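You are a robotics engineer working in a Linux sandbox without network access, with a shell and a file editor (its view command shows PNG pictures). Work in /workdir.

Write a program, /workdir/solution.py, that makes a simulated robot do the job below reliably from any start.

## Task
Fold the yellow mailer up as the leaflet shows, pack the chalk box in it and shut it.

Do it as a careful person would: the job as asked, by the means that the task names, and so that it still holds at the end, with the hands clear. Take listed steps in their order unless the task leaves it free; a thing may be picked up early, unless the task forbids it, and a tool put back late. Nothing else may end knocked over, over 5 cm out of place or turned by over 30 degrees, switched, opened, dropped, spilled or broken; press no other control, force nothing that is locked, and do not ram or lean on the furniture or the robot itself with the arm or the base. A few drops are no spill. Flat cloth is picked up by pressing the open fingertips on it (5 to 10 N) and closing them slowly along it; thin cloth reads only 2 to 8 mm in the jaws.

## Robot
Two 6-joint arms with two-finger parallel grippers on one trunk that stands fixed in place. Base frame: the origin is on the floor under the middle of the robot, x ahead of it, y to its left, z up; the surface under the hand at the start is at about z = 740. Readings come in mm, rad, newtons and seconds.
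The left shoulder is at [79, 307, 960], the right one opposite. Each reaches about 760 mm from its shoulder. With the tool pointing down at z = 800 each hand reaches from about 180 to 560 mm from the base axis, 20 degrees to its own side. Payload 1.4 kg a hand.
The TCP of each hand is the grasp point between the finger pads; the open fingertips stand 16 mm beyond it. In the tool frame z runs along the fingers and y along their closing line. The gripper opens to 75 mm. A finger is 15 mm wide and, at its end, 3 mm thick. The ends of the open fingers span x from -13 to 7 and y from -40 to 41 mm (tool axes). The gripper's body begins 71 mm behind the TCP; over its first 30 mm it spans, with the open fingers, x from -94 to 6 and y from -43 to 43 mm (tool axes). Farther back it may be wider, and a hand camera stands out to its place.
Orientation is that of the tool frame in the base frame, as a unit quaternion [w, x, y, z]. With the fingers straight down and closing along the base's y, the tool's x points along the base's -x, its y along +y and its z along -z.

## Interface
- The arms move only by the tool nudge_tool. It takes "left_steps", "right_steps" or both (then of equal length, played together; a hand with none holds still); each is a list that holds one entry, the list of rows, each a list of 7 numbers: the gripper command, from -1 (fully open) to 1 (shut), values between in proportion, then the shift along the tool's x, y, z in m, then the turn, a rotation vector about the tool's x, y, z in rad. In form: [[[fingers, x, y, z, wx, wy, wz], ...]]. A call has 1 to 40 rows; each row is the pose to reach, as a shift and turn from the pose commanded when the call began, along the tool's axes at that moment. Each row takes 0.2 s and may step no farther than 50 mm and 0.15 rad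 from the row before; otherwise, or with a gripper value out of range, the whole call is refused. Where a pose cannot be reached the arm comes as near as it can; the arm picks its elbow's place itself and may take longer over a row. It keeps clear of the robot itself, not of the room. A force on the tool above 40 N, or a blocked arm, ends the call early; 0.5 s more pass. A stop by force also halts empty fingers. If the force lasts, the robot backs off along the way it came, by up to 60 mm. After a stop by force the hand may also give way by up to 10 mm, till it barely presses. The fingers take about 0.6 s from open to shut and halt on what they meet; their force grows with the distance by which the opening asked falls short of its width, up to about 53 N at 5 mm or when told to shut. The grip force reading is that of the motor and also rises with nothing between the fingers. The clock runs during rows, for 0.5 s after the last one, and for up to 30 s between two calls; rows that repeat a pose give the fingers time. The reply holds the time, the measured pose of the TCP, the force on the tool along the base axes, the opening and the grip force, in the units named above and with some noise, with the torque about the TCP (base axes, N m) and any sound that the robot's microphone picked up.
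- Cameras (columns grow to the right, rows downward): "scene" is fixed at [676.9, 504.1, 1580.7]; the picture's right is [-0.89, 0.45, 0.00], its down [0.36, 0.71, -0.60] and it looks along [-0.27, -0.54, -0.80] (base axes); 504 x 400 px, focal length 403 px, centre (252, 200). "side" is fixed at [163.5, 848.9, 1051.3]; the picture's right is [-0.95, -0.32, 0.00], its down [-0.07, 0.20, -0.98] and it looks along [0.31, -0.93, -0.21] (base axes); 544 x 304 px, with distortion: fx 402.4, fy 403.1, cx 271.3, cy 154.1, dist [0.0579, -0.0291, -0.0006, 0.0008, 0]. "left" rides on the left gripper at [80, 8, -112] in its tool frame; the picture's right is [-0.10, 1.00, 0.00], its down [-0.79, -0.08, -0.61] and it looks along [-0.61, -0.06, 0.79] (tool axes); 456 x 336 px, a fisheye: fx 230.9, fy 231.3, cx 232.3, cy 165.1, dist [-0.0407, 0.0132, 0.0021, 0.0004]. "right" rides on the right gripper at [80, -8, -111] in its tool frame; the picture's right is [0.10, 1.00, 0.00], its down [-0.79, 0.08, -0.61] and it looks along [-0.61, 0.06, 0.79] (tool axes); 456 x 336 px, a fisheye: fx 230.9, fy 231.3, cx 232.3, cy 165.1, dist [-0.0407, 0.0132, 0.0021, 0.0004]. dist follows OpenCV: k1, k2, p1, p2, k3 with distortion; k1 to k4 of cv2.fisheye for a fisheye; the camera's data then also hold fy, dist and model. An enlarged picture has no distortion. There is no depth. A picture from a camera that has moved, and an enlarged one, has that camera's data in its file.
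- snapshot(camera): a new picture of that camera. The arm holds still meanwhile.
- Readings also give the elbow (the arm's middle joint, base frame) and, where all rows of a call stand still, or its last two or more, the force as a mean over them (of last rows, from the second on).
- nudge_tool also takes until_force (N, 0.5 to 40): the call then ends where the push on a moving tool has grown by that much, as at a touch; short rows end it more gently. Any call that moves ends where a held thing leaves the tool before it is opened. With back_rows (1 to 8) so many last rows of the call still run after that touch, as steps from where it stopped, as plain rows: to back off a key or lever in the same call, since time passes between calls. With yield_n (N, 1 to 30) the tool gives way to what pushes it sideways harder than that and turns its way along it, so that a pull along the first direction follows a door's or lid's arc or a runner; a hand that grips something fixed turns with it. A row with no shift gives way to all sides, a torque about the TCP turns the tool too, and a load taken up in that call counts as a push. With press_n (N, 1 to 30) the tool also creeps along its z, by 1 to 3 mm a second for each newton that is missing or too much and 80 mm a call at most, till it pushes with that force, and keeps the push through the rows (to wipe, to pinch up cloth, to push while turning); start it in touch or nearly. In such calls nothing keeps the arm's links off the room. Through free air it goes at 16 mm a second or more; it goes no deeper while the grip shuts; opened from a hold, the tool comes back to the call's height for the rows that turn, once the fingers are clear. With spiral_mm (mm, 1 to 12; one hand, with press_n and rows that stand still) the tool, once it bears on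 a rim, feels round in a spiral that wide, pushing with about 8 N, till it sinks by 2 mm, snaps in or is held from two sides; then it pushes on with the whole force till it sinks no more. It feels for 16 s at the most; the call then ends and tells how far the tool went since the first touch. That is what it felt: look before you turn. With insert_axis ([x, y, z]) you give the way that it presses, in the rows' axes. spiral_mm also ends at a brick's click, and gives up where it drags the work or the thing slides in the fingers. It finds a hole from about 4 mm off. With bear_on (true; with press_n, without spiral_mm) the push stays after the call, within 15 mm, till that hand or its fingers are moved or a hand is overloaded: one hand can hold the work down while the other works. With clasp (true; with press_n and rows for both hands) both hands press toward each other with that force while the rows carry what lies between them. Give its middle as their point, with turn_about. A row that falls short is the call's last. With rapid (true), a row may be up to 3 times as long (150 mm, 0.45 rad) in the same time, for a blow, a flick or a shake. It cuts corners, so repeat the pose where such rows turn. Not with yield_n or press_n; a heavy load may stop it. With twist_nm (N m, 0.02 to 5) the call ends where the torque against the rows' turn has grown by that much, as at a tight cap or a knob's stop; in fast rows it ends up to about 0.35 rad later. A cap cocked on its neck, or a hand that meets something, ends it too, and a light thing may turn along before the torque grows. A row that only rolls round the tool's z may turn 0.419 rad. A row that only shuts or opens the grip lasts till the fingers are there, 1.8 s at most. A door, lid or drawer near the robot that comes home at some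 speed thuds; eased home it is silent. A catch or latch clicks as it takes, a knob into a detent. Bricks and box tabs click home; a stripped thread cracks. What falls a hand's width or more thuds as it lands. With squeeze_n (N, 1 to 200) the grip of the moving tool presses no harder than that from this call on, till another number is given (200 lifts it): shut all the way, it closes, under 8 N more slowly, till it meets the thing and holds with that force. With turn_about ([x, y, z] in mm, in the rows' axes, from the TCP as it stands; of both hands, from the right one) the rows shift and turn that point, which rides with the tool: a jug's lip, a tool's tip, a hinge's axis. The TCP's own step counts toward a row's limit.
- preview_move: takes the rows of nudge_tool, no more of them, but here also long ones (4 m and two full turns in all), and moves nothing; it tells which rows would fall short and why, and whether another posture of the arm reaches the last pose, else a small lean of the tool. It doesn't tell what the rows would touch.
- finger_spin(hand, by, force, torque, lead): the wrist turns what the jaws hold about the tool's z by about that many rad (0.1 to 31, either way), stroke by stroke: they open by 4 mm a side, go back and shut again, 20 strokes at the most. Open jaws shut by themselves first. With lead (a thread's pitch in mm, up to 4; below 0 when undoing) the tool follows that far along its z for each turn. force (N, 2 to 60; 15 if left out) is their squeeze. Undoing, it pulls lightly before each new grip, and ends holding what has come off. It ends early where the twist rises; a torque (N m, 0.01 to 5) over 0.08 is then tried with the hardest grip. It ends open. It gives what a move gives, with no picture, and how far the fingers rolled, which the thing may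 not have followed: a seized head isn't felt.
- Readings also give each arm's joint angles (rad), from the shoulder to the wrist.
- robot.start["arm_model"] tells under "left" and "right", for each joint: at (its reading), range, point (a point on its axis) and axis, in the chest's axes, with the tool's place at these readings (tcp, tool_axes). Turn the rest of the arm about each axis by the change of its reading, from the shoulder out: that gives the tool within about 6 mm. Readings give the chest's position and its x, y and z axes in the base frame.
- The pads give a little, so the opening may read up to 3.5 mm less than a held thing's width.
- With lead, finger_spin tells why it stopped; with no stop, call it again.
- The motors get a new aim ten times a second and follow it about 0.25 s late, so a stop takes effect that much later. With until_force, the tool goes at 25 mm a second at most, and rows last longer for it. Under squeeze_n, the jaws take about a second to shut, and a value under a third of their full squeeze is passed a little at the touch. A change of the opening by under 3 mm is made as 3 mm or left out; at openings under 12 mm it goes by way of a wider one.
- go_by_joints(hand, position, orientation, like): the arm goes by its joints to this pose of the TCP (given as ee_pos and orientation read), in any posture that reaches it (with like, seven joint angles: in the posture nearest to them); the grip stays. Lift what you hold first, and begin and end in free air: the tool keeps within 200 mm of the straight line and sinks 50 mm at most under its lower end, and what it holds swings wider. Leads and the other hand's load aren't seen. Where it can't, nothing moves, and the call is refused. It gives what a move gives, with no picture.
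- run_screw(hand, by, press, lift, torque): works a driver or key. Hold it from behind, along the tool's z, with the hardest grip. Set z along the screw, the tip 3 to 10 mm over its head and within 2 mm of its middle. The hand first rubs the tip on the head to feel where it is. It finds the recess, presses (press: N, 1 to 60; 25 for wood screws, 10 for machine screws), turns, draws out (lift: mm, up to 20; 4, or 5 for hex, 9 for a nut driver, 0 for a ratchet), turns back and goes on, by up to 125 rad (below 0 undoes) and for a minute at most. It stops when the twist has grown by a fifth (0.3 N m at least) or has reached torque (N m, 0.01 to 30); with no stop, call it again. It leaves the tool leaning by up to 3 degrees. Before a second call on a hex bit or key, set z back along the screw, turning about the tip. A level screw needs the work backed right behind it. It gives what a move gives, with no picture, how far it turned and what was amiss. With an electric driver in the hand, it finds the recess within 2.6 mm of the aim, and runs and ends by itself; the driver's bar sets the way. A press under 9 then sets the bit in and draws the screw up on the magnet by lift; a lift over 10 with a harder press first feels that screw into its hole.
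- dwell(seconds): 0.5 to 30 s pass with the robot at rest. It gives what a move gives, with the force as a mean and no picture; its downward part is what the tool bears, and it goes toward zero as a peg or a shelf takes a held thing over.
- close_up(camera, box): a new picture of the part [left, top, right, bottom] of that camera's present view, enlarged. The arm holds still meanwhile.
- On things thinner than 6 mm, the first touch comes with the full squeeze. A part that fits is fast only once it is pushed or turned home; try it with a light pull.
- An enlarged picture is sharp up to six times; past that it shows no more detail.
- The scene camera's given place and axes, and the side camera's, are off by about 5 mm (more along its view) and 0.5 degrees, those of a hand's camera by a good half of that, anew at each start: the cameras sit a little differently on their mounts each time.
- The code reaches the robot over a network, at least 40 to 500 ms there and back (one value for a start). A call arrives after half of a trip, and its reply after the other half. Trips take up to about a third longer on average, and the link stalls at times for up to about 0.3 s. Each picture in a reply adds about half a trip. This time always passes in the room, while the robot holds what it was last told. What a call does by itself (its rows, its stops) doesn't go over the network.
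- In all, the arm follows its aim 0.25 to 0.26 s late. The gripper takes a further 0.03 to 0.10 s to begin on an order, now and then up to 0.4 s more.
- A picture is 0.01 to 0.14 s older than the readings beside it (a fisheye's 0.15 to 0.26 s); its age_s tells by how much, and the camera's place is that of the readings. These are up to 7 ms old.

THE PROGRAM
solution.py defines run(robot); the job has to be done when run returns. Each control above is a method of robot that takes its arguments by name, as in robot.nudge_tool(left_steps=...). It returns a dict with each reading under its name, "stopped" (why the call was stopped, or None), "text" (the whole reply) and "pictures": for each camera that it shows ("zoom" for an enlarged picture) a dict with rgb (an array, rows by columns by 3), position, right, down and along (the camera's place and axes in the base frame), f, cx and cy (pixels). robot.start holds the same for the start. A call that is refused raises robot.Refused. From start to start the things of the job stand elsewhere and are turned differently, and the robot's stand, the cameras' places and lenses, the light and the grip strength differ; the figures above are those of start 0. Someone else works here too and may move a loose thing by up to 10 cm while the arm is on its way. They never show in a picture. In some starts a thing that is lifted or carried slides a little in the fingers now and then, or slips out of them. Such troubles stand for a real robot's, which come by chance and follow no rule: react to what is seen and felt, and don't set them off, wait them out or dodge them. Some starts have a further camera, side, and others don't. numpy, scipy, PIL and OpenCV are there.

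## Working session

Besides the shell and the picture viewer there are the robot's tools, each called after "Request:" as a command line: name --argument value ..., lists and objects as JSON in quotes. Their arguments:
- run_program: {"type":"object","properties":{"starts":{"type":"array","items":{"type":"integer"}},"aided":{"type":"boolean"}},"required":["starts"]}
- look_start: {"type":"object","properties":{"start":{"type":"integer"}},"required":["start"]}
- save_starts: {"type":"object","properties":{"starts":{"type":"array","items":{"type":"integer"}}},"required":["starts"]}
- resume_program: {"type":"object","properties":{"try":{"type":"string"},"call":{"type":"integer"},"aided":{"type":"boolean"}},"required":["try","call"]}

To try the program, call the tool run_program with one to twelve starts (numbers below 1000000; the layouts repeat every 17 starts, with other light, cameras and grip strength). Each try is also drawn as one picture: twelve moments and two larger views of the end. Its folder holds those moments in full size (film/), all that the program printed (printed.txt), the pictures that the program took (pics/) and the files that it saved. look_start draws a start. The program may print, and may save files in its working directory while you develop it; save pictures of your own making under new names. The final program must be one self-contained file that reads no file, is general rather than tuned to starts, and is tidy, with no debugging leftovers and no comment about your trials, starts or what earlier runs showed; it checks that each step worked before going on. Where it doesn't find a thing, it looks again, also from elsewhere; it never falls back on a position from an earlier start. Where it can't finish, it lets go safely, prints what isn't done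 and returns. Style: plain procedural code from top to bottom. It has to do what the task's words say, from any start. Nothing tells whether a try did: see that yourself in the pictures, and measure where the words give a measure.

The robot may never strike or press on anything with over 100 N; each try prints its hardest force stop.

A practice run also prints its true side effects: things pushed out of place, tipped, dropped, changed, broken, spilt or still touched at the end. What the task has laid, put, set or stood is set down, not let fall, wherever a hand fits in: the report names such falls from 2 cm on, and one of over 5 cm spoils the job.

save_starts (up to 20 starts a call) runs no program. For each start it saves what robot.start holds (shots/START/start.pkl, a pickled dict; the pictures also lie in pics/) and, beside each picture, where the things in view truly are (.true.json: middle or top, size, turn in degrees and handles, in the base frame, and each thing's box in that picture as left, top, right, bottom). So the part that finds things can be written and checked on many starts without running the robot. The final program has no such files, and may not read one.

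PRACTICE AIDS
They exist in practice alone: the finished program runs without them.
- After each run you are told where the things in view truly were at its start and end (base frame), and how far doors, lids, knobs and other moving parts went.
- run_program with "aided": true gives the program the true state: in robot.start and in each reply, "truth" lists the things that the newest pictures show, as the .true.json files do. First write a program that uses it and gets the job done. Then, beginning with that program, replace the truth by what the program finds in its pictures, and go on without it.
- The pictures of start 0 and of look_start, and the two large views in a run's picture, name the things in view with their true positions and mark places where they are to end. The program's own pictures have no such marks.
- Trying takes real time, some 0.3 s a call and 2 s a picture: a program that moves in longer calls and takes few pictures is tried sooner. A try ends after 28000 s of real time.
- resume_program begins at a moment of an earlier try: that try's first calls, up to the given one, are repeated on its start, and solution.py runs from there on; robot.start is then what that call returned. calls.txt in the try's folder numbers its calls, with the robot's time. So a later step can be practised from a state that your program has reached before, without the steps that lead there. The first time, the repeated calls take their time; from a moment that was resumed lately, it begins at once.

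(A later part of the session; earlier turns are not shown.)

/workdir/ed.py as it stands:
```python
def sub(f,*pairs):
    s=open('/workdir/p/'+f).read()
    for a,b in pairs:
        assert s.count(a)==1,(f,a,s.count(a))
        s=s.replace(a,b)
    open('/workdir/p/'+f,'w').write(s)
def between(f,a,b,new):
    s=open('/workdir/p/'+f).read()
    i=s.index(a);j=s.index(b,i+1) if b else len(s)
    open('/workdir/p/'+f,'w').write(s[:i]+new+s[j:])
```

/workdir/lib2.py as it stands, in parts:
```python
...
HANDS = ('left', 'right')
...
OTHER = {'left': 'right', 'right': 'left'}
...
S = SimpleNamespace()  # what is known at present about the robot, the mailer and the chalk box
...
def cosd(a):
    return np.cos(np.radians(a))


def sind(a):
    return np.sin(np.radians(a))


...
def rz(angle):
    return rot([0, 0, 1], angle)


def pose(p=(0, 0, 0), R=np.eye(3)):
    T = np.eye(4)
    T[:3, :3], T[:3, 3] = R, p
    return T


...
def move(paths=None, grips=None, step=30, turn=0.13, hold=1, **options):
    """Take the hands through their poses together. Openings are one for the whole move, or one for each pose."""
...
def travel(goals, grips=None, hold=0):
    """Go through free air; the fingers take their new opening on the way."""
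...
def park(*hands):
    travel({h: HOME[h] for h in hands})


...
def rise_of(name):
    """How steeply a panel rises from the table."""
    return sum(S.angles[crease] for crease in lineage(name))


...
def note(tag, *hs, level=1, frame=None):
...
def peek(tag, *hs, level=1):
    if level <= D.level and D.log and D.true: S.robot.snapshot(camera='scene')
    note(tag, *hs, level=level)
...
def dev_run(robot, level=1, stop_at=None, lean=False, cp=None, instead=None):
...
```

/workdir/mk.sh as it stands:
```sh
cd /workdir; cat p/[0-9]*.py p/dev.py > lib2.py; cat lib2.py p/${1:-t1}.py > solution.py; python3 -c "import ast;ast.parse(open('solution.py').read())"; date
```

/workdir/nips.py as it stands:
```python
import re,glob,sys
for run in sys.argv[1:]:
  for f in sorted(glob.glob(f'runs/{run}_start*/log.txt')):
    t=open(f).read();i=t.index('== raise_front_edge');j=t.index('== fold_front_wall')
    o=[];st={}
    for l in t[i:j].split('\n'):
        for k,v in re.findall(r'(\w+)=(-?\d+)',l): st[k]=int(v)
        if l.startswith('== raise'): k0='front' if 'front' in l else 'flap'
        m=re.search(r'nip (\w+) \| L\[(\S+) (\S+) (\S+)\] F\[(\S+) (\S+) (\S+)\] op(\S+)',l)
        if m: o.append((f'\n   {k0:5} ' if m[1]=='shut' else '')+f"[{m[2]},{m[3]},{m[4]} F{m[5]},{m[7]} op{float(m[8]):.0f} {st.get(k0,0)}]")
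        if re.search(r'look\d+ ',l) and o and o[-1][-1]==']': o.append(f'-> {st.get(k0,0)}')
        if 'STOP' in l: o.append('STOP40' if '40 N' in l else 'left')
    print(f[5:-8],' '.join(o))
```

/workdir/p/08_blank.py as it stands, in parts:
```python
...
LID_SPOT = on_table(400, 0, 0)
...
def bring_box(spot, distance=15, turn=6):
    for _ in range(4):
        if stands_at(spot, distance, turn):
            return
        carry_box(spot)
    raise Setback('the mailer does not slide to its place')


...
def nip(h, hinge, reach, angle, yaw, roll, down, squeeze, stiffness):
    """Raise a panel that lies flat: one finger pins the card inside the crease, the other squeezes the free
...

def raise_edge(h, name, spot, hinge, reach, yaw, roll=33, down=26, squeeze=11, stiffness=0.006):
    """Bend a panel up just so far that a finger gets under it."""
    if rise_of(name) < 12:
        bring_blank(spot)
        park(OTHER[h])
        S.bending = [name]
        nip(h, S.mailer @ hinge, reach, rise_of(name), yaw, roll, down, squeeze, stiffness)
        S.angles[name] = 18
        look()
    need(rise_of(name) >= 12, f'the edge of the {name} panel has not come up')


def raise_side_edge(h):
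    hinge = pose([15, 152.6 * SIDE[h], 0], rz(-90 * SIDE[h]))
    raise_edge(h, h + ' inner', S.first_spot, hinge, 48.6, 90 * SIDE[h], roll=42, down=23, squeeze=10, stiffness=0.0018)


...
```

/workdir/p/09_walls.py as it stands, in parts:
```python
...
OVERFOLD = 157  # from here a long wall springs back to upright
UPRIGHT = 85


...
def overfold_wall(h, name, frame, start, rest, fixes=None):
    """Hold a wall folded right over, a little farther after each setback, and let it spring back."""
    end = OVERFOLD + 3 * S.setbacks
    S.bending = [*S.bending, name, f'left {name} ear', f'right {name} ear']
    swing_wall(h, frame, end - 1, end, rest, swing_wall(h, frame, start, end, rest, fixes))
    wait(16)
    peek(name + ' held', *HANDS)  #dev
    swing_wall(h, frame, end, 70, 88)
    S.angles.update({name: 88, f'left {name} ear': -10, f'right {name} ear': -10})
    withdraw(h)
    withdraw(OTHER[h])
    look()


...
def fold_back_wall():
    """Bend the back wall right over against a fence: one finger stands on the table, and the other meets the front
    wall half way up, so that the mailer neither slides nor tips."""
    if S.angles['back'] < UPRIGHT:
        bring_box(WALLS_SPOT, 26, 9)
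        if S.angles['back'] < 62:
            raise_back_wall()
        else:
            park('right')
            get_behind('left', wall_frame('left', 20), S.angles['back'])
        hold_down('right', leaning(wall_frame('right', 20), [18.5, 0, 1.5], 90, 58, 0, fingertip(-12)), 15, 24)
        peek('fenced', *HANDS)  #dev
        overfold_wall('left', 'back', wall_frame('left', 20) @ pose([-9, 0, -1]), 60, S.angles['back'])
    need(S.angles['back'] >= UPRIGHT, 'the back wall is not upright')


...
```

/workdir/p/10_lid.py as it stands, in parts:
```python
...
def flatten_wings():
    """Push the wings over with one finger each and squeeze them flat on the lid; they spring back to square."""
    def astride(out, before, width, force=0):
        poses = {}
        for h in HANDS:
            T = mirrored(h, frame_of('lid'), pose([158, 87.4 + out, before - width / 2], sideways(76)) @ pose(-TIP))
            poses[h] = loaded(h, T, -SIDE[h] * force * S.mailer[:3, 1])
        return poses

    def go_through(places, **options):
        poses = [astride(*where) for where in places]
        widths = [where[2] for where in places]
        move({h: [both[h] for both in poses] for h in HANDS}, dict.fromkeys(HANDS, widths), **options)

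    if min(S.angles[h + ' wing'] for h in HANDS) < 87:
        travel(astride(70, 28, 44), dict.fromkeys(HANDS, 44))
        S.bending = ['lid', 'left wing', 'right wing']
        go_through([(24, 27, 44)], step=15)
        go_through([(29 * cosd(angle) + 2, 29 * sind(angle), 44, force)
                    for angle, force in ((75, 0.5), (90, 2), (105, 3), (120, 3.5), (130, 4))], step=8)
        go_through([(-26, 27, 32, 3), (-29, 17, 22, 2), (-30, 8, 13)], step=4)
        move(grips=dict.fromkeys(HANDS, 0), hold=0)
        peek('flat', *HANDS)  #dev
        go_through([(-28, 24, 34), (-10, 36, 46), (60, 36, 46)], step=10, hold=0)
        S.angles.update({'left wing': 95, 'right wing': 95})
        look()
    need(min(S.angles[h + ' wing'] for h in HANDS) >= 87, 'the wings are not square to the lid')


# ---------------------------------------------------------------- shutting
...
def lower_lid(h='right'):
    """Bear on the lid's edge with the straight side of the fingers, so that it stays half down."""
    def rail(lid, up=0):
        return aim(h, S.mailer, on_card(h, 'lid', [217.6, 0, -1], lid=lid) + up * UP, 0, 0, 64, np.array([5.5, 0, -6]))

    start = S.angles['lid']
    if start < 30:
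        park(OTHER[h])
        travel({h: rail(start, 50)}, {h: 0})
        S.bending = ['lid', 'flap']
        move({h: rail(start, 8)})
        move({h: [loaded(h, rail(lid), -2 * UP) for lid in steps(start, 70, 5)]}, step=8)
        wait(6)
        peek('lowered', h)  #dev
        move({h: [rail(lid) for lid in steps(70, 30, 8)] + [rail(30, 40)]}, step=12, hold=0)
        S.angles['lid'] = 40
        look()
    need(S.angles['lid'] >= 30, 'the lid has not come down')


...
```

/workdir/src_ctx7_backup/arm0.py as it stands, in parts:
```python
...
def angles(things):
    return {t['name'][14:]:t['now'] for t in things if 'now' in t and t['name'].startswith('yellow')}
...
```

```bash
cd /workdir && cat > e.py <<'EOF'
from ed import *
sub('09_walls.py',
("UPRIGHT = 85\n","UPRIGHT = 87.5\n"),
('''    """Hold a wall folded right over, a little farther after each setback, and let it spring back."""
    end = OVERFOLD + 3 * S.setbacks
''','''    """Hold a wall folded right over, a little farther if it has just fallen short, and let it spring back."""
    end = OVERFOLD + (3 * S.setbacks if rest > 78 else 0)
'''),
("pose([-9, 0, -1])","pose([-10, 0, -2])"))
sub('08_blank.py',
("roll=33, down=26, squeeze=11, stiffness=0.006):","roll=33, down=26, stiffness=0.006):"),
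("        nip(h, S.mailer @ hinge, reach, rise_of(name), yaw, roll, down, squeeze, stiffness)","        nip(h, S.mailer @ hinge, reach, rise_of(name), yaw, roll, down, (10, 8, 11)[S.setbacks % 3], stiffness)"),
("roll=42, down=23, squeeze=10, stiffness=0.0018","roll=42, down=23, stiffness=0.0018"),
('''    """Bend a panel up just so far that a finger gets under it."""''','''    """Bend a panel up just so far that a finger gets under it; after a slip, with another squeeze."""'''))
between('10_lid.py',"    if min(S.angles[h + ' wing'] for h in HANDS) < 87:\n","        S.angles.update({'left wing': 95",
'''    if min(S.angles[h + ' wing'] for h in HANDS) < 87:
        bring_box(LID_SPOT, 21, 6)
        travel(astride(70, 23, 34), dict.fromkeys(HANDS, 34))
        S.bending = ['lid', 'left wing', 'right wing']
        go_through([(22, 23, 34)], step=15)
        peek('near', *HANDS)  #dev
        go_through([(24 * cosd(angle) + 2, 24 * sind(angle), 34, force)
                    for angle, force in ((75, 0.5), (90, 2), (105, 3), (120, 3.5))], step=8)
        peek('pushed', *HANDS)  #dev
        go_through([(-24, 22, 28, 3.5), (-29, 16, 21, 2), (-30, 8, 13)], step=4)
        peek('in', *HANDS)  #dev
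        move(grips=dict.fromkeys(HANDS, 0), hold=0)
        peek('flat', *HANDS)  #dev
        go_through([(-30, 24, 28), (-28, 52, 58), (-20, 56, 68), (60, 56, 68)], step=10, hold=0)
''')
sub('10_lid.py',
("    if start < 30:\n        park(OTHER[h])\n        travel({h: rail(start, 50)}","    if start < 30:\n        bring_box(LID_SPOT, 25, 7)\n        park(OTHER[h])\n        travel({h: rail(start, 50)}"))
EOF
cat ed.py; python3 e.py && sed -n '/^def flatten_wings/,/^# ---/p' p/10_lid.py; python3 nips.py 067 | cut -c1-200; python3 nips.py 062 | cut -c1-200
```

```text
def sub(f,*pairs):
    s=open('/workdir/p/'+f).read()
    for a,b in pairs:
        assert s.count(a)==1,(f,a,s.count(a))
        s=s.replace(a,b)
    open('/workdir/p/'+f,'w').write(s)
def between(f,a,b,new):
    s=open('/workdir/p/'+f).read()
    i=s.index(a);j=s.index(b,i+1) if b else len(s)
    open('/workdir/p/'+f,'w').write(s[:i]+new+s[j:])
def flatten_wings():
    """Push the wings over with one finger each and squeeze them flat on the lid; they spring back to square."""
    def astride(out, before, width, force=0):
        poses = {}
        for h in HANDS:
            T = mirrored(h, frame_of('lid'), pose([158, 87.4 + out, before - width / 2], sideways(76)) @ pose(-TIP))
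            poses[h] = loaded(h, T, -SIDE[h] * force * S.mailer[:3, 1])
        return poses

    def go_through(places, **options):
        poses = [astride(*where) for where in places]
        widths = [where[2] for where in places]
        move({h: [both[h] for both in poses] for h in HANDS}, dict.fromkeys(HANDS, widths), **options)

    if min(S.angles[h + ' wing'] for h in HANDS) < 87:
        bring_box(LID_SPOT, 21, 6)
        travel(astride(70, 23, 34), dict.fromkeys(HANDS, 34))
        S.bending = ['lid', 'left wing', 'right wing']
        go_through([(22, 23, 34)], step=15)
        peek('near', *HANDS)  #dev
        go_through([(24 * cosd(angle) + 2, 24 * sind(angle), 34, force)
                    for angle, force in ((75, 0.5), (90, 2), (105, 3), (120, 3.5))], step=8)
        peek('pushed', *HANDS)  #dev
        go_through([(-24, 22, 28, 3.5), (-29, 16, 21, 2), (-30, 8, 13)], step=4)
        peek('in', *HANDS)  #dev
        move(grips=dict.fromkeys(HANDS, 0), hold=0)
        peek('flat', *HANDS)  #dev
        go_through([(-30, 24, 28), (-28, 52, 58), (-20, 56, 68), (60, 56, 68)], step=10, hold=0)
        S.angles.update({'left wing': 95, 'right wing': 95})
        look()
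    need(min(S.angles[h + ' wing'] for h in HANDS) >= 87, 'the wings are not square to the lid')


# ---------------------------------------------------------------- shutting
067_start18 
   front [-23,0,-1 F-1,25 op62 0] [-8,1,6 F-5,26 op38 0] -> 0 
   front [-21,-2,-2 F-1,25 op63 0] [-18,-1,10 F-6,26 op60 24] [-8,0,11 F-6,25 op39 14] -> 14 
   flap  [-14,1,-1 F0,26 op67 0] [-3,-1,6 F-1,24 op46 6] -> 6 
   flap  [-14,3,-1 F-1,26 op64 6] [-10,2,9 F-3,25 op60 33] [-9,0,16 F-8,25 op57 48] -> 21
067_start19 
   front [-19,-1,1 F0,26 op68 0] [-15,0,12 F-4,27 op66 26] [-11,2,17 F-8,27 op63 44] -> 22 
   flap  [-15,1,-1 F-1,25 op64 0] [-11,-1,10 F-5,27 op63 26] [-9,-1,17 F-6,26 op60 43] -> 20
067_start21 
   front [-20,-4,3 F0,28 op67 0] [-16,-4,13 F-4,28 op65 26] STOP40 
   front [-21,-4,3 F0,27 op64 8] [-18,-6,14 F-6,27 op62 35] [-11,-2,16 F-4,29 op59 51] -> 26 
   flap  [-14,1,2 F-1,27 op66 0] [0,-1,9 F-2,26 op42 0] -> 0 
   flap  [-17,0,2 F0,28 op63 0] [-5,-1,9 F2,24 op44 5] -> 5 
   flap  [-15,3,2 F-1,27 op60 5] [-13,2,12 F-4,26 op59 28] [-11,0,19 F-8,26 op56 44] -> 20
067_start26 
   front [-20,-1,2 F0,26 op68 0] [-7,-1,10 F-2,28 op45 2] -> 2 
   front [-21,-1,2 F1,27 op67 2] [-17,-3,13 F-3,28 op65 29] [-12,-1,17 F-5,28 op62 46] -> 22 
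   flap  [-13,1,1 F1,26 op67 0] [-9,0,12 F-4,27 op65 26] [-8,-2,18 F-5,28 op60 43] -> 20
067_start27 
   front [-27,1,-2 F-2,23 op53 0] [-12,2,4 F-7,25 op23 0] -> 0 
   front [-25,1,-2 F-1,25 op59 0] [-8,1,4 F-7,24 op25 0] -> 0 
   front [-20,-1,-2 F-3,24 op66 0] [-18,0,10 F-7,27 op64 27] [-12,3,16 F-8,24 op61 44] -> 21 
   flap  [-15,-1,-2 F1,24 op66 0] [-9,-2,8 F-3,22 op64 26] [-8,-4,15 F-7,23 op60 42] -> 20
067_start28 
   front [-20,0,0 F0,26 op66 0] [-16,2,11 F-4,26 op63 26] [-13,2,18 F-8,26 op60 42] -> 21 
   flap  [-15,0,-1 F0,26 op64 0] [-12,-1,10 F-5,25 op62 26] [-9,-1,17 F-6,26 op60 42] -> 17
067_start30 
   front [-21,-4,1 F0,26 op66 0] [-18,-3,13 F-6,27 op64 27] [-15,-1,18 F-8,24 op58 43] -> 20 
   flap  [-14,2,0 F0,25 op66 0] [1,1,7 F-1,24 op42 0] -> 0 
   flap  [-14,2,0 F0,25 op66 0] [-10,2,11 F-3,27 op64 26] [-8,1,18 F-6,27 op61 44] -> 20
067_start31 
   front [-20,0,0 F-3,25 op67 0] [-11,2,10 F-7,24 op50 6] -> 6 
   front [-20,-1,0 F-1,26 op67 6] [-18,1,12 F-4,26 op63 32] [-16,3,19 F-9,24 op58 48] -> 22 
   flap  [-14,2,-2 F-1,25 op66 0] [-11,1,9 F-5,25 op63 25] [-10,1,16 F-7,23 op58 41] -> 18
067_start32 
   front [-18,-3,0 F-1,26 op67 0] [-15,-1,12 F-4,27 op65 27] [-11,0,17 F-7,27 op62 44] -> 21 
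   flap  [-14,2,0 F-1,26 op66 0] [11,1,2 F1,24 op10 5] -> 5 
   flap  [-13,2,0 F0,26 op66 5] [-9,1,11 F-4,27 op64 31] [-7,2,17 F-5,25 op58 47] -> 23
067_start33 
   front [-22,1,1 F0,26 op61 0] [-7,2,7 F-3,25 op38 0] -> 0 
   front [-19,-1,0 F-1,26 op66 0] [-17,-1,13 F-5,26 op65 27] [-12,1,17 F-7,27 op62 44] -> 22 
   flap  [-14,0,-1 F1,25 op66 0] [-10,-1,10 F-4,25 op62 26] [-8,-1,17 F-6,25 op59 42] -> 20
067_start34 
   front [-18,-3,1 F0,26 op68 0] [-15,-2,12 F-5,27 op66 26] [-10,-1,17 F-5,27 op63 44] -> 21 
   flap  [-15,3,1 F0,26 op66 0] [-11,1,12 F-3,27 op64 27] [-8,1,19 F-7,25 op61 44] -> 21
067_start37 
   front [-20,-1,-1 F0,26 op67 0] [-16,-1,11 F-6,27 op65 27] [-11,1,15 F-7,27 op62 44] -> 22 
   flap  [-15,2,-1 F-1,25 op66 0] [-10,2,10 F-3,24 op64 27] [-8,1,17 F-6,24 op61 43] -> 21
062_start1 
   front [-21,-1,-2 F-2,24 op65 0] [-18,-1,10 F-7,26 op62 25] [-15,-1,17 F-10,26 op59 41] -> 20 
   flap  [-14,2,-1 F0,24 op67 0] [-10,-1,10 F-3,24 op65 28] [-7,0,16 F-5,25 op62 43] -> 21
062_start11 
   front [-21,-1,0 F0,26 op64 0] [-19,1,12 F-6,27 op61 26] [-15,2,16 F-8,25 op58 40] -> 19 
   flap  [-15,-3,-1 F-1,24 op66 0] [-11,-5,10 F-5,25 op62 26] [-10,-4,17 F-7,24 op59 42] -> 16
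062_start12 
   front [-22,-5,1 F-2,26 op67 0] [-8,-2,8 F-3,25 op44 0] -> 0 
   front [-19,-1,0 F-1,26 op67 0] [-16,1,12 F-4,26 op65 27] [-12,1,19 F-8,26 op63 44] -> 22 
   flap  [-14,2,0 F0,25 op66 0] [-11,1,10 F-4,25 op63 26] [-9,1,17 F-5,25 op59 42] -> 21
062_start14 
   front [-21,0,0 F-3,26 op69 0] [-19,2,13 F-7,25 op65 27] [-9,0,15 F-5,22 op46 11] -> 11 
   front [-20,-1,0 F-1,25 op64 11] [-18,0,12 F-6,27 op61 39] [-14,1,19 F-9,23 op58 56] -> 29 
   flap  [-14,1,-2 F-1,24 op66 0] [-10,1,9 F-5,25 op63 26] [-9,1,16 F-8,25 op59 41] -> 20
062_start2 
   front [-19,-2,1 F-1,26 op67 0] [-16,-1,12 F-4,26 op65 26] [-7,3,14 F-6,25 op54 15] STOP40 
   flap  [-14,3,0 F0,26 op66 0] [-12,2,11 F-4,25 op61 26] [-10,3,17 F-6,25 op58 42] -> 20
062_start20 
   front [-20,-2,-1 F0,26 op65 0] [-17,-2,10 F-6,28 op62 25] [-13,0,14 F-7,26 op59 41] -> 19 
   flap  [-13,1,-1 F0,26 op67 0] [-10,1,10 F-3,26 op65 27] [-8,-1,17 F-6,26 op62 44] -> 20
062_start22 
   front [-23,1,1 F0,26 op62 0] [1,2,4 F-3,26 op10 0] -> 0 
   front [-22,-2,0 F-1,26 op66 0] [-19,0,12 F-5,26 op63 27] [-16,-1,19 F-8,26 op59 43] -> 21 
   flap  [-14,4,-1 F1,23 op66 0] [-10,2,10 F-3,24 op63 27] [-8,3,16 F-6,25 op59 42] -> 20
062_start4 
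   front [-19,-3,2 F-1,27 op67 0] [-15,-3,11 F-3,27 op65 27] [-10,-1,16 F-5,29 op62 44] -> 22 
   flap  [-15,3,1 F0,26 op64 0] [-12,2,12 F-4,26 op60 27] [-10,1,18 F-7,24 op56 41] -> 20
062_start6 
   front [-19,-3,1 F-1,26 op67 0] [-16,-1,13 F-6,26 op65 27] [-12,1,19 F-7,26 op62 44] -> 22 
   flap  [-14,1,0 F1,26 op66 0] [-11,-1,11 F-4,27 op62 26] [-10,0,17 F-7,26 op59 42] -> 21
062_start7 
   front [-22,-1,4 F0,25 op66 0] [-7,-2,10 F-3,24 op43 0] -> 0 
   front [-19,-1,3 F1,27 op67 0] [-16,-2,14 F-5,27 op65 27] [-10,2,18 F-5,28 op63 44] -> 22 
   flap  [-14,2,2 F-1,26 op66 0] [-11,0,13 F-4,27 op64 27] [-9,-1,19 F-6,27 op60 43] -> 21
062_start8 
   front [-19,1,0 F-2,26 op68 0] [-15,3,13 F-6,26 op66 27] [-11,4,18 F-9,24 op64 44] -> 22 
   flap  [-13,2,-1 F0,26 op66 0] [-10,0,10 F-5,26 op64 26] [-9,0,17 F-7,25 op59 42] -> 21
062_start9 
   front [-19,-4,1 F0,27 op66 0] [-16,-4,13 F-4,27 op64 26] [-11,-1,16 F-6,26 op59 42] -> 21 
   flap  [-15,1,1 F0,26 op64 0] [-12,-1,11 F-4,26 op60 26] [-11,-1,17 F-7,25 op57 40] -> 19
```

```bash
cd /workdir && cat > e.py <<'EOF'
from ed import *
sub('08_blank.py',
("roll=33, down=26, stiffness=0.006):","roll=33, down=26, squeeze=9.3, stiffness=0.006):"),
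("(10, 8, 11)[S.setbacks % 3], stiffness)","squeeze * (1, 0.87, 1.1)[S.setbacks % 3], stiffness)"),
("roll=42, down=23, stiffness=0.0018","roll=42, down=23, squeeze=10, stiffness=0.0018"))
sub('10_lid.py',("        peek('flat', *HANDS)  #dev\n","        note('flat', *HANDS)  #dev\n"))
EOF
python3 e.py; cat > p/t1.py <<'EOF'
def run(robot): dev_run(robot, 1, 'lower_lid', False, '062_start7/cp0587', 'crease_flap')
EOF
sh mk.sh
```

```text
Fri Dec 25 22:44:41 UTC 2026
```

Request:
resume_program --try "062_start7" --call 587 --aided true

```text
start 7: the program ran to its end; ended at 1314 s after 27 calls; force stops 0; side effects: none; picture: runs/068_start7/film.png
truly, at the start (base frame, mm): yellow mailer middle [344.0, 147.0, 741.0], turned -75.0 degrees; chalk box middle [578.0, -76.0, 752.0], turned -13.0 degrees; yellow mailer inside top [347.0, 148.0, 742.0], turned -75.0 degrees; yellow mailer left outer wall middle [312.0, 265.0, 741.0], turned to 0.0 degrees (shut 90.0, open 0.0); yellow mailer left wall top middle [305.0, 292.0, 741.0], turned to 0.0 degrees (shut 90.0, open 0.0); yellow mailer left front ear middle [236.0, 240.0, 741.0], turned to -0.0 degrees (shut 90.0, open 0.0); yellow mailer left inner wall middle [298.0, 319.0, 741.0], turned to 0.0 degrees (shut 90.0, open 0.0); yellow mailer left back ear middle [391.0, 281.0, 741.0], turned to 0.0 degrees (shut 90.0, open 0.0); yellow mailer front wall middle [265.0, 126.0, 741.0], turned to 0.0 degrees (shut 90.0, open 0.0); yellow mailer back wall middle [423.0, 168.0, 741.0], turned to -0.0 degrees (shut 90.0, open 0.0); yellow mailer left lid wing middle [476.0, 293.0, 741.0], turned to 0.0 degrees (shut 90.0, open 0.0); yellow mailer lid middle [501.0, 189.0, 741.0], turned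 to -0.0 degrees (shut 90.0, open 0.0); yellow mailer right outer wall middle [375.0, 29.0, 741.0], turned to 0.0 degrees (shut 90.0, open 0.0); yellow mailer right front ear middle [296.0, 12.0, 741.0], turned to -0.0 degrees (shut 90.0, open 0.0); yellow mailer right back ear middle [452.0, 54.0, 741.0], turned to 0.0 degrees (shut 90.0, open 0.0); yellow mailer right wall top middle [382.0, 2.0, 741.0], turned to 0.0 degrees (shut 90.0, open 0.0)
truly, at the end (base frame, mm): yellow mailer middle [400.0, 10.0, 741.0], turned -90.0 degrees; chalk box middle [406.0, -6.0, 754.0], turned 91.0 degrees; yellow mailer inside top [404.0, 10.0, 742.0], turned -90.0 degrees; yellow mailer tuck flap middle [439.0, 10.0, 917.0], turned to 51.2 degrees (shut 90.0, open 0.0); yellow mailer left lid wing middle [437.0, 97.0, 850.0], turned to 93.4 degrees (shut 90.0, open 0.0); yellow mailer right lid wing middle [438.0, -76.0, 850.0], turned to 92.3 degrees (shut 90.0, open 0.0); yellow mailer left wall top middle [400.0, 104.0, 793.0], turned to 89.2 degrees (shut 90.0, open 0.0); yellow mailer right wall top middle [400.0, -83.0, 793.0], turned to 90.3 degrees (shut 90.0, open 0.0); yellow mailer lid middle [457.0, 11.0, 848.0], turned to -0.2 degrees (shut 90.0, open 0.0); yellow mailer right front ear middle [369.0, -83.0, 765.0], turned to 89.5 degrees (shut 90.0, open 0.0); yellow mailer left front ear middle [368.0, 104.0, 765.0], turned to 89.5 degrees (shut 90.0, open 0.0); yellow mailer left inner wall middle [400.0, 101.0, 768.0], turned to 90.0 degrees (shut 90.0, open 0.0); yellow mailer right inner wall middle [400.0, -81.0, 767.0], turned to 89.5 degrees (shut 90.0, open 0.0); yellow mailer right outer wall middle [400.0, -86.0, 767.0], turned to 89.5 degrees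 (shut 90.0, open 0.0); yellow mailer left outer wall middle [400.0, 106.0, 767.0], turned to 89.5 degrees (shut 90.0, open 0.0); yellow mailer front wall middle [344.0, 10.0, 767.0], turned to 90.0 degrees (shut 90.0, open 0.0)
truly, parts that move: yellow mailer left outer wall turns from 90 (shut) to 0 (open) degrees: 0 at the start, -0.2 to 90.5 on the way, 89.5 at the end; yellow mailer left wall top turns from 90 (shut) to 0 (open) degrees: 0 at the start, -0.6 to 100.7 on the way, 89.2 at the end; yellow mailer left front ear turns from 90 (shut) to 0 (open) degrees: -0 at the start, -58.4 to 149.7 on the way, 89.5 at the end; yellow mailer left inner wall turns from 90 (shut) to 0 (open) degrees: 0 at the start, 0 to 105.3 on the way, 90 at the end; yellow mailer left back ear turns from 90 (shut) to 0 (open) degrees: 0 at the start, -19.2 to 146.6 on the way, 89.5 at the end; yellow mailer front wall turns from 90 (shut) to 0 (open) degrees: 0 at the start, -0.2 to 156.3 on the way, 90 at the end; yellow mailer back wall turns from 90 (shut) to 0 (open) degrees: -0 at the start, -0.2 to 148.6 on the way, 89.8 at the end; yellow mailer left lid wing turns from 90 (shut) to 0 (open) degrees: 0 at the start, 0 to 172.1 on the way, 93.4 at the end
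stopped at lower_lid
```

```bash
cd /workdir && cut -c1-170 runs/068_start7/log.txt | tail -14
```

```text
   chalk now [390.0, -9.0, 760.0] 91.0 7
1269 flap | R[54 3 163] F[1 1 10] op1.1 | flap=97
   chalk now [399.0, -9.0, 754.0] 90.0 0
   mailer now [394.9   6.7] 0
1280 look34 q0.89 M[412 5] 0 err[-1.3 1.4] 0.3 lw:65/61 rbe:86/90 | flap=51
== flatten_wings call 601 t 1280 real 1982
1296 near | L[51 111 100] F[2 1 0] op34.0 | R[50 -109 102] F[1 -1 -1] op34.0
   chalk now [400.0, -6.0, 754.0] 91.0 0
1299 pushed | L[49 72 106] F[-1 0 -1] op34.0 | R[51 -71 106] F[0 -1 0] op34.0 | lw=119 rw=116
1303 in | L[54 56 106] F[-1 -1 1] op11.6 | R[54 -57 106] F[-1 0 1] op13.9 | lw=163 rw=158
1304 flat | L[55 56 106] F[1 2 2] op4.9 | R[55 -58 106] F[0 -1 1] op4.4 | lw=172 rw=172
   chalk now [406.0, -6.0, 754.0] 91.0 0
1313 look35 q0.88 M[417 8] 0 err[-1. 1.] 0.3 rfe:93/90 | lw=93 rw=92
== lower_lid call 614 t 1313 real 2051
```

```bash
cd /workdir && cat > p/t1.py <<'EOF'
_fw = flatten_wings
def flatten_wings():
    if S.setbacks == 0: S.mailer = S.mailer @ pose([-5, 7, 0], rz(1.5))
    _fw()
def run(robot): dev_run(robot, 1, None, False, '062_start7/cp0587', 'crease_flap')
EOF
sh mk.sh
```

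```text
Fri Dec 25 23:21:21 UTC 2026
```

Request:
resume_program --try "062_start7" --call 587 --aided true

```text
start 7: the program ran to its end; ended at 1439 s after 68 calls; force stops 0; side effects: none; picture: runs/069_start7/film.png
truly, at the start (base frame, mm): yellow mailer middle [344.0, 147.0, 741.0], turned -75.0 degrees; chalk box middle [578.0, -76.0, 752.0], turned -13.0 degrees; yellow mailer inside top [347.0, 148.0, 742.0], turned -75.0 degrees; yellow mailer left outer wall middle [312.0, 265.0, 741.0], turned to 0.0 degrees (shut 90.0, open 0.0); yellow mailer left wall top middle [305.0, 292.0, 741.0], turned to 0.0 degrees (shut 90.0, open 0.0); yellow mailer left front ear middle [236.0, 240.0, 741.0], turned to -0.0 degrees (shut 90.0, open 0.0); yellow mailer left inner wall middle [298.0, 319.0, 741.0], turned to 0.0 degrees (shut 90.0, open 0.0); yellow mailer left back ear middle [391.0, 281.0, 741.0], turned to 0.0 degrees (shut 90.0, open 0.0); yellow mailer front wall middle [265.0, 126.0, 741.0], turned to 0.0 degrees (shut 90.0, open 0.0); yellow mailer back wall middle [423.0, 168.0, 741.0], turned to -0.0 degrees (shut 90.0, open 0.0); yellow mailer left lid wing middle [476.0, 293.0, 741.0], turned to 0.0 degrees (shut 90.0, open 0.0); yellow mailer lid middle [501.0, 189.0, 741.0], turned to -0.0 degrees (shut 90.0, open 0.0); yellow mailer right outer wall middle [375.0, 29.0, 741.0], turned to 0.0 degrees (shut 90.0, open 0.0); yellow mailer right front ear middle [296.0, 12.0, 741.0], turned to -0.0 degrees (shut 90.0, open 0.0); yellow mailer right back ear middle [452.0, 54.0, 741.0], turned to 0.0 degrees (shut 90.0, open 0.0); yellow mailer right wall top middle [382.0, 2.0, 741.0], turned to 0.0 degrees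 (shut 90.0, open 0.0)
truly, at the end (base frame, mm): chalk box middle [385.0, -21.0, 754.0], turned 97.0 degrees; yellow mailer inside top [383.0, -5.0, 742.0], turned -84.0 degrees; yellow mailer right wall top middle [390.0, -99.0, 793.0], turned to 90.0 degrees (shut 90.0, open 0.0); yellow mailer left wall top middle [369.0, 88.0, 793.0], turned to 89.2 degrees (shut 90.0, open 0.0); yellow mailer right outer wall middle [390.0, -101.0, 767.0], turned to 89.5 degrees (shut 90.0, open 0.0); yellow mailer right inner wall middle [390.0, -96.0, 767.0], turned to 89.3 degrees (shut 90.0, open 0.0); yellow mailer right lid wing middle [388.0, -91.0, 772.0], turned to 95.6 degrees (shut 90.0, open 0.0); yellow mailer left outer wall middle [369.0, 90.0, 767.0], turned to 89.5 degrees (shut 90.0, open 0.0); yellow mailer left inner wall middle [369.0, 85.0, 768.0], turned to 90.0 degrees (shut 90.0, open 0.0); yellow mailer left lid wing middle [368.0, 81.0, 772.0], turned to 91.8 degrees (shut 90.0, open 0.0); yellow mailer front wall middle [323.0, -12.0, 767.0], turned to 89.2 degrees (shut 90.0, open 0.0); yellow mailer tuck flap middle [325.0, -12.0, 766.0], turned to 88.6 degrees (shut 90.0, open 0.0); yellow mailer lid middle [379.0, -5.0, 791.0], turned to 90.9 degrees (shut 90.0, open 0.0); bed knob middle [284.0, 665.0, 753.0], turned 90.0 degrees; tennis ball middle [609.0, 447.0, 773.0], turned 97.0 degrees; yellow mailer back wall middle [434.0, 1.0, 767.0], turned to 91.3 degrees (shut 90.0, open 0.0)
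truly, parts that move: yellow mailer left outer wall turns from 90 (shut) to 0 (open) degrees: 0 at the start, 0 to 89.5 on the way, 89.5 at the end; yellow mailer left wall top turns from 90 (shut) to 0 (open) degrees: 0 at the start, 0 to 89.2 on the way, 89.2 at the end; yellow mailer left front ear turns from 90 (shut) to 0 (open) degrees: -0 at the start, -0 to -0 on the way, -0 at the end; yellow mailer left inner wall turns from 90 (shut) to 0 (open) degrees: 0 at the start, 0 to 90 on the way, 90 at the end; yellow mailer left back ear turns from 90 (shut) to 0 (open) degrees: 0 at the start, 0 to 0 on the way, 0 at the end; yellow mailer front wall turns from 90 (shut) to 0 (open) degrees: 0 at the start, 0 to 90 on the way, 89.2 at the end; yellow mailer back wall turns from 90 (shut) to 0 (open) degrees: -0 at the start, -0 to 91.5 on the way, 91.3 at the end; yellow mailer left lid wing turns from 90 (shut) to 0 (open) degrees: 0 at the start, 0 to 172 on the way, 91.8 at the end
The chalk box is packed and the mailer is shut.
```

```bash
cd /workdir && awk '/== flatten/,0' runs/069_start7/log.txt | cut -c1-170
```

```text
== flatten_wings call 601 t 1280 real 69
1297 near | L[53 111 100] F[3 1 0] op34.0 | R[52 -109 101] F[3 -1 -1] op34.0 | rw=65
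1300 pushed | L[52 72 107] F[0 1 0] op34.0 | R[50 -71 106] F[-1 -1 0] op34.0 | lw=93 rw=133
   chalk now [385.0, -25.0, 754.0] 93.0 0
   mailer now [379.4  -8.4] 3
1303 in | L[54 58 107] F[-1 -1 2] op13.7 | R[58 -59 108] F[-3 2 -1] op11.6 | flap=37 lw=118 lid=-4 rw=169
1304 flat | L[56 58 107] F[-1 2 2] op1.3 | R[55 -58 108] F[-2 -1 1] op7.2 | flap=25 lw=172 lid=-1 rw=172
   chalk now [388.0, -23.0, 754.0] 96.0 0
1314 look35 q0.88 M[399 -9] 6 err[-1.5 1.2] 0.1 rfe:93/90 flap:51/42 | flap=42 lw=92 rw=96
== lower_lid call 614 t 1314 real 131
1348 lowered | R[-29 -2 82] F[1 1 3] | back=92 flap=53 lid=74
1357 look36 q0.83 M[399 -9] 6 err[-1. 1.1] 0.1 rfe:93/90 | lid=45
== shut_lid call 625 t 1357 real 209
1388 guided | L[62 0 43] F[1 1 1] | R[-26 -9 61] F[1 1 2] op51.7 | flap=102 lid=77
1391 lifted | L[76 -2 45] F[-1 0 1] | R[-29 -11 65] F[-5 -3 1] op55.7 | flap=99
1408 pressed | R[-33 -9 54] F[0 -1 14] op71.4 | flap=89 lid=91
1428 look37 q0.88 M[397 -9] 6 err[-0.6 -0.3] -0.1 lo:93/90 lid:88/91 rfe:93/90
END t 1439 real 382
```

```bash
cd /workdir && cat > e.py <<'EOF'
from ed import *
sub('10_lid.py',("        peek('near', *HANDS)  #dev\n",""),("        peek('pushed', *HANDS)  #dev\n",""),("        peek('in', *HANDS)  #dev\n",""))
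EOF
python3 e.py; cat > p/t1.py <<'EOF'
def run(robot): dev_run(robot, 1, None, False)
EOF
sh mk.sh; du -sh runs; df -h . | tail -1
```

```text
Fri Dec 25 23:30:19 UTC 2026
3.3G	runs
/dev/vda        252G  4.8G   77G   6% /
```

Request:
run_program --starts '[107,108,109,110,114,112,118,106,103,102,113,116]' --aided true

```text
start 107: the program ran to its end; ended at 1567 s after 661 calls; force stops 1, the hardest at 40 N; side effects: none; picture: runs/070_start107/film.png
truly, at the start (base frame, mm): yellow mailer middle [456.0, 195.0, 741.0], turned -60.0 degrees; chalk box middle [515.0, -186.0, 752.0], turned 64.0 degrees; yellow mailer inside top [459.0, 197.0, 742.0], turned -60.0 degrees; yellow mailer left front ear middle [327.0, 256.0, 741.0], turned to -0.0 degrees (shut 90.0, open 0.0); yellow mailer left outer wall middle [395.0, 300.0, 741.0], turned to -0.0 degrees (shut 90.0, open 0.0); yellow mailer left wall top middle [381.0, 325.0, 741.0], turned to 0.0 degrees (shut 90.0, open 0.0); yellow mailer left inner wall middle [367.0, 349.0, 741.0], turned to 0.0 degrees (shut 90.0, open 0.0); yellow mailer front wall middle [385.0, 154.0, 741.0], turned to 0.0 degrees (shut 90.0, open 0.0); yellow mailer left back ear middle [467.0, 337.0, 741.0], turned to 0.0 degrees (shut 90.0, open 0.0); yellow mailer back wall middle [527.0, 236.0, 741.0], turned to -0.0 degrees (shut 90.0, open 0.0); yellow mailer right front ear middle [445.0, 52.0, 741.0], turned to -0.0 degrees (shut 90.0, open 0.0); yellow mailer right outer wall middle [517.0, 89.0, 741.0], turned to 0.0 degrees (shut 90.0, open 0.0); yellow mailer left lid wing middle [545.0, 370.0, 741.0], turned to 0.0 degrees (shut 90.0, open 0.0); yellow mailer right wall top middle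 [531.0, 64.0, 741.0], turned to 0.0 degrees (shut 90.0, open 0.0); yellow mailer lid middle [597.0, 276.0, 741.0], turned to -0.0 degrees (shut 90.0, open 0.0); yellow mailer right back ear middle [584.0, 133.0, 741.0], turned to 0.0 degrees (shut 90.0, open 0.0)
truly, at the end (base frame, mm): yellow mailer middle [408.0, 6.0, 741.0], turned -91.0 degrees; chalk box middle [408.0, -12.0, 754.0], turned 89.0 degrees; yellow mailer inside top [412.0, 6.0, 742.0], turned -91.0 degrees; yellow mailer left wall top middle [409.0, 100.0, 793.0], turned to 88.0 degrees (shut 90.0, open 0.0); yellow mailer left front ear middle [377.0, 100.0, 766.0], turned to 89.5 degrees (shut 90.0, open 0.0); yellow mailer left outer wall middle [409.0, 102.0, 767.0], turned to 89.5 degrees (shut 90.0, open 0.0); yellow mailer right wall top middle [407.0, -88.0, 793.0], turned to 89.5 degrees (shut 90.0, open 0.0); yellow mailer left inner wall middle [409.0, 97.0, 768.0], turned to 91.2 degrees (shut 90.0, open 0.0); yellow mailer left lid wing middle [408.0, 92.0, 772.0], turned to 95.8 degrees (shut 90.0, open 0.0); yellow mailer right front ear middle [375.0, -87.0, 766.0], turned to 89.5 degrees (shut 90.0, open 0.0); yellow mailer left back ear middle [440.0, 99.0, 765.0], turned to 89.5 degrees (shut 90.0, open 0.0); yellow mailer right outer wall middle [407.0, -90.0, 767.0], turned to 89.5 degrees (shut 90.0, open 0.0); yellow mailer right inner wall middle [407.0, -85.0, 768.0], turned to 89.7 degrees (shut 90.0, open 0.0); yellow mailer right lid wing middle [406.0, -80.0, 772.0], turned to 95.1 degrees (shut 90.0, open 0.0); yellow mailer right back ear middle [438.0, -88.0, 765.0], turned to 89.5 degrees (shut 90.0, open 0.0); bed knob middle [384.0, 615.0, 753.0], turned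 90.0 degrees
truly, parts that move: yellow mailer left front ear turns from 90 (shut) to 0 (open) degrees: -0 at the start, -28.8 to 150.6 on the way, 89.5 at the end; yellow mailer left outer wall turns from 90 (shut) to 0 (open) degrees: -0 at the start, -1.6 to 90.5 on the way, 89.5 at the end; yellow mailer left wall top turns from 90 (shut) to 0 (open) degrees: 0 at the start, -1 to 100.6 on the way, 88 at the end; yellow mailer left inner wall turns from 90 (shut) to 0 (open) degrees: 0 at the start, -0.9 to 105.6 on the way, 91.2 at the end; yellow mailer front wall turns from 90 (shut) to 0 (open) degrees: 0 at the start, -0.3 to 149.6 on the way, 89.1 at the end; yellow mailer left back ear turns from 90 (shut) to 0 (open) degrees: 0 at the start, -26.7 to 147.2 on the way, 89.5 at the end; yellow mailer back wall turns from 90 (shut) to 0 (open) degrees: -0 at the start, -0.1 to 151.2 on the way, 91.3 at the end; yellow mailer right front ear turns from 90 (shut) to 0 (open) degrees: -0 at the start, -28.8 to 150.5 on the way, 89.5 at the end
The chalk box is packed and the mailer is shut.

start 108: the program ran to its end; ended at 1527 s after 627 calls; force stops 0; side effects: none; picture: runs/070_start108/film.png
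truly, at the start (base frame, mm): yellow mailer middle [389.0, 146.0, 741.0], turned -66.0 degrees; chalk box middle [444.0, -188.0, 752.0], turned 1.0 degrees; yellow mailer inside top [393.0, 147.0, 742.0], turned -66.0 degrees; yellow mailer left outer wall middle [340.0, 257.0, 741.0], turned to 0.0 degrees (shut 90.0, open 0.0); yellow mailer left front ear middle [268.0, 221.0, 741.0], turned to -0.0 degrees (shut 90.0, open 0.0); yellow mailer left wall top middle [328.0, 283.0, 741.0], turned to 0.0 degrees (shut 90.0, open 0.0); yellow mailer front wall middle [315.0, 112.0, 741.0], turned to 0.0 degrees (shut 90.0, open 0.0); yellow mailer left inner wall middle [317.0, 308.0, 741.0], turned to 0.0 degrees (shut 90.0, open 0.0); yellow mailer right front ear middle [364.0, 5.0, 741.0], turned to -0.0 degrees (shut 90.0, open 0.0); yellow mailer left back ear middle [415.0, 286.0, 741.0], turned to 0.0 degrees (shut 90.0, open 0.0); yellow mailer back wall middle [464.0, 179.0, 741.0], turned to -0.0 degrees (shut 90.0, open 0.0); yellow mailer right outer wall middle [439.0, 34.0, 741.0], turned to 0.0 degrees (shut 90.0, open 0.0); yellow mailer right wall top middle [451.0, 8.0, 741.0], turned to 0.0 degrees (shut 90.0, open 0.0); yellow mailer left lid wing middle [497.0, 310.0, 741.0], turned to 0.0 degrees (shut 90.0, open 0.0); yellow mailer right inner wall middle [462.0, -17.0, 741.0], turned to 0.0 degrees (shut 90.0, open 0.0); yellow mailer lid middle [538.0, 212.0, 741.0], turned to -0.0 degrees (shut 90.0, open 0.0)
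truly, at the end (base frame, mm): yellow mailer middle [398.0, 13.0, 741.0], turned -90.0 degrees; chalk box middle [399.0, -1.0, 754.0], turned 90.0 degrees; yellow mailer inside top [402.0, 13.0, 742.0], turned -90.0 degrees; yellow mailer left wall top middle [398.0, 106.0, 793.0], turned to 88.8 degrees (shut 90.0, open 0.0); yellow mailer left front ear middle [366.0, 106.0, 766.0], turned to 89.5 degrees (shut 90.0, open 0.0); yellow mailer right wall top middle [397.0, -81.0, 793.0], turned to 89.7 degrees (shut 90.0, open 0.0); yellow mailer left outer wall middle [398.0, 109.0, 767.0], turned to 89.5 degrees (shut 90.0, open 0.0); yellow mailer left inner wall middle [398.0, 104.0, 768.0], turned to 90.4 degrees (shut 90.0, open 0.0); yellow mailer left lid wing middle [396.0, 97.0, 772.0], turned to 101.0 degrees (shut 90.0, open 0.0); yellow mailer right front ear middle [365.0, -81.0, 766.0], turned to 89.5 degrees (shut 90.0, open 0.0); yellow mailer right outer wall middle [397.0, -83.0, 767.0], turned to 89.5 degrees (shut 90.0, open 0.0); yellow mailer left back ear middle [429.0, 106.0, 765.0], turned to 89.5 degrees (shut 90.0, open 0.0); yellow mailer right inner wall middle [397.0, -78.0, 768.0], turned to 89.5 degrees (shut 90.0, open 0.0); yellow mailer right lid wing middle [396.0, -71.0, 772.0], turned to 100.8 degrees (shut 90.0, open 0.0); tennis ball middle [559.0, 420.0, 773.0], turned 122.0 degrees; yellow mailer right back ear middle [428.0, -81.0, 765.0], turned to 89.5 degrees (shut 90.0, open 0.0)
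truly, parts that move: yellow mailer left outer wall turns from 90 (shut) to 0 (open) degrees: 0 at the start, -0.2 to 90.5 on the way, 89.5 at the end; yellow mailer left front ear turns from 90 (shut) to 0 (open) degrees: -0 at the start, -52.6 to 149 on the way, 89.5 at the end; yellow mailer left wall top turns from 90 (shut) to 0 (open) degrees: 0 at the start, -1 to 100.4 on the way, 88.8 at the end; yellow mailer front wall turns from 90 (shut) to 0 (open) degrees: 0 at the start, 0 to 155.1 on the way, 89 at the end; yellow mailer left inner wall turns from 90 (shut) to 0 (open) degrees: 0 at the start, -0.3 to 105.7 on the way, 90.4 at the end; yellow mailer right front ear turns from 90 (shut) to 0 (open) degrees: -0 at the start, -52.6 to 150.4 on the way, 89.5 at the end; yellow mailer left back ear turns from 90 (shut) to 0 (open) degrees: 0 at the start, -24.8 to 148.1 on the way, 89.5 at the end; yellow mailer back wall turns from 90 (shut) to 0 (open) degrees: -0 at the start, -0.2 to 150.6 on the way, 91.4 at the end
The chalk box is packed and the mailer is shut.

start 109: the program ran to its end; ended at 1482 s after 608 calls; force stops 0; side effects: none; picture: runs/070_start109/film.png
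truly, at the start (base frame, mm): yellow mailer middle [344.0, 147.0, 741.0], turned -75.0 degrees; chalk box middle [578.0, -76.0, 752.0], turned -13.0 degrees; yellow mailer inside top [347.0, 148.0, 742.0], turned -75.0 degrees; yellow mailer left outer wall middle [312.0, 265.0, 741.0], turned to 0.0 degrees (shut 90.0, open 0.0); yellow mailer left wall top middle [305.0, 292.0, 741.0], turned to 0.0 degrees (shut 90.0, open 0.0); yellow mailer left back ear middle [391.0, 281.0, 741.0], turned to 0.0 degrees (shut 90.0, open 0.0); yellow mailer left inner wall middle [298.0, 319.0, 741.0], turned to 0.0 degrees (shut 90.0, open 0.0); yellow mailer left front ear middle [236.0, 240.0, 741.0], turned to -0.0 degrees (shut 90.0, open 0.0); yellow mailer back wall middle [423.0, 168.0, 741.0], turned to -0.0 degrees (shut 90.0, open 0.0); yellow mailer front wall middle [265.0, 126.0, 741.0], turned to 0.0 degrees (shut 90.0, open 0.0); yellow mailer left lid wing middle [476.0, 293.0, 741.0], turned to 0.0 degrees (shut 90.0, open 0.0); yellow mailer lid middle [501.0, 189.0, 741.0], turned to -0.0 degrees (shut 90.0, open 0.0); yellow mailer right outer wall middle [375.0, 29.0, 741.0], turned to 0.0 degrees (shut 90.0, open 0.0); yellow mailer right back ear middle [452.0, 54.0, 741.0], turned to 0.0 degrees (shut 90.0, open 0.0); yellow mailer right front ear middle [296.0, 12.0, 741.0], turned to -0.0 degrees (shut 90.0, open 0.0); yellow mailer tuck flap middle [576.0, 209.0, 741.0], turned to -0.0 degrees (shut 90.0, open 0.0)
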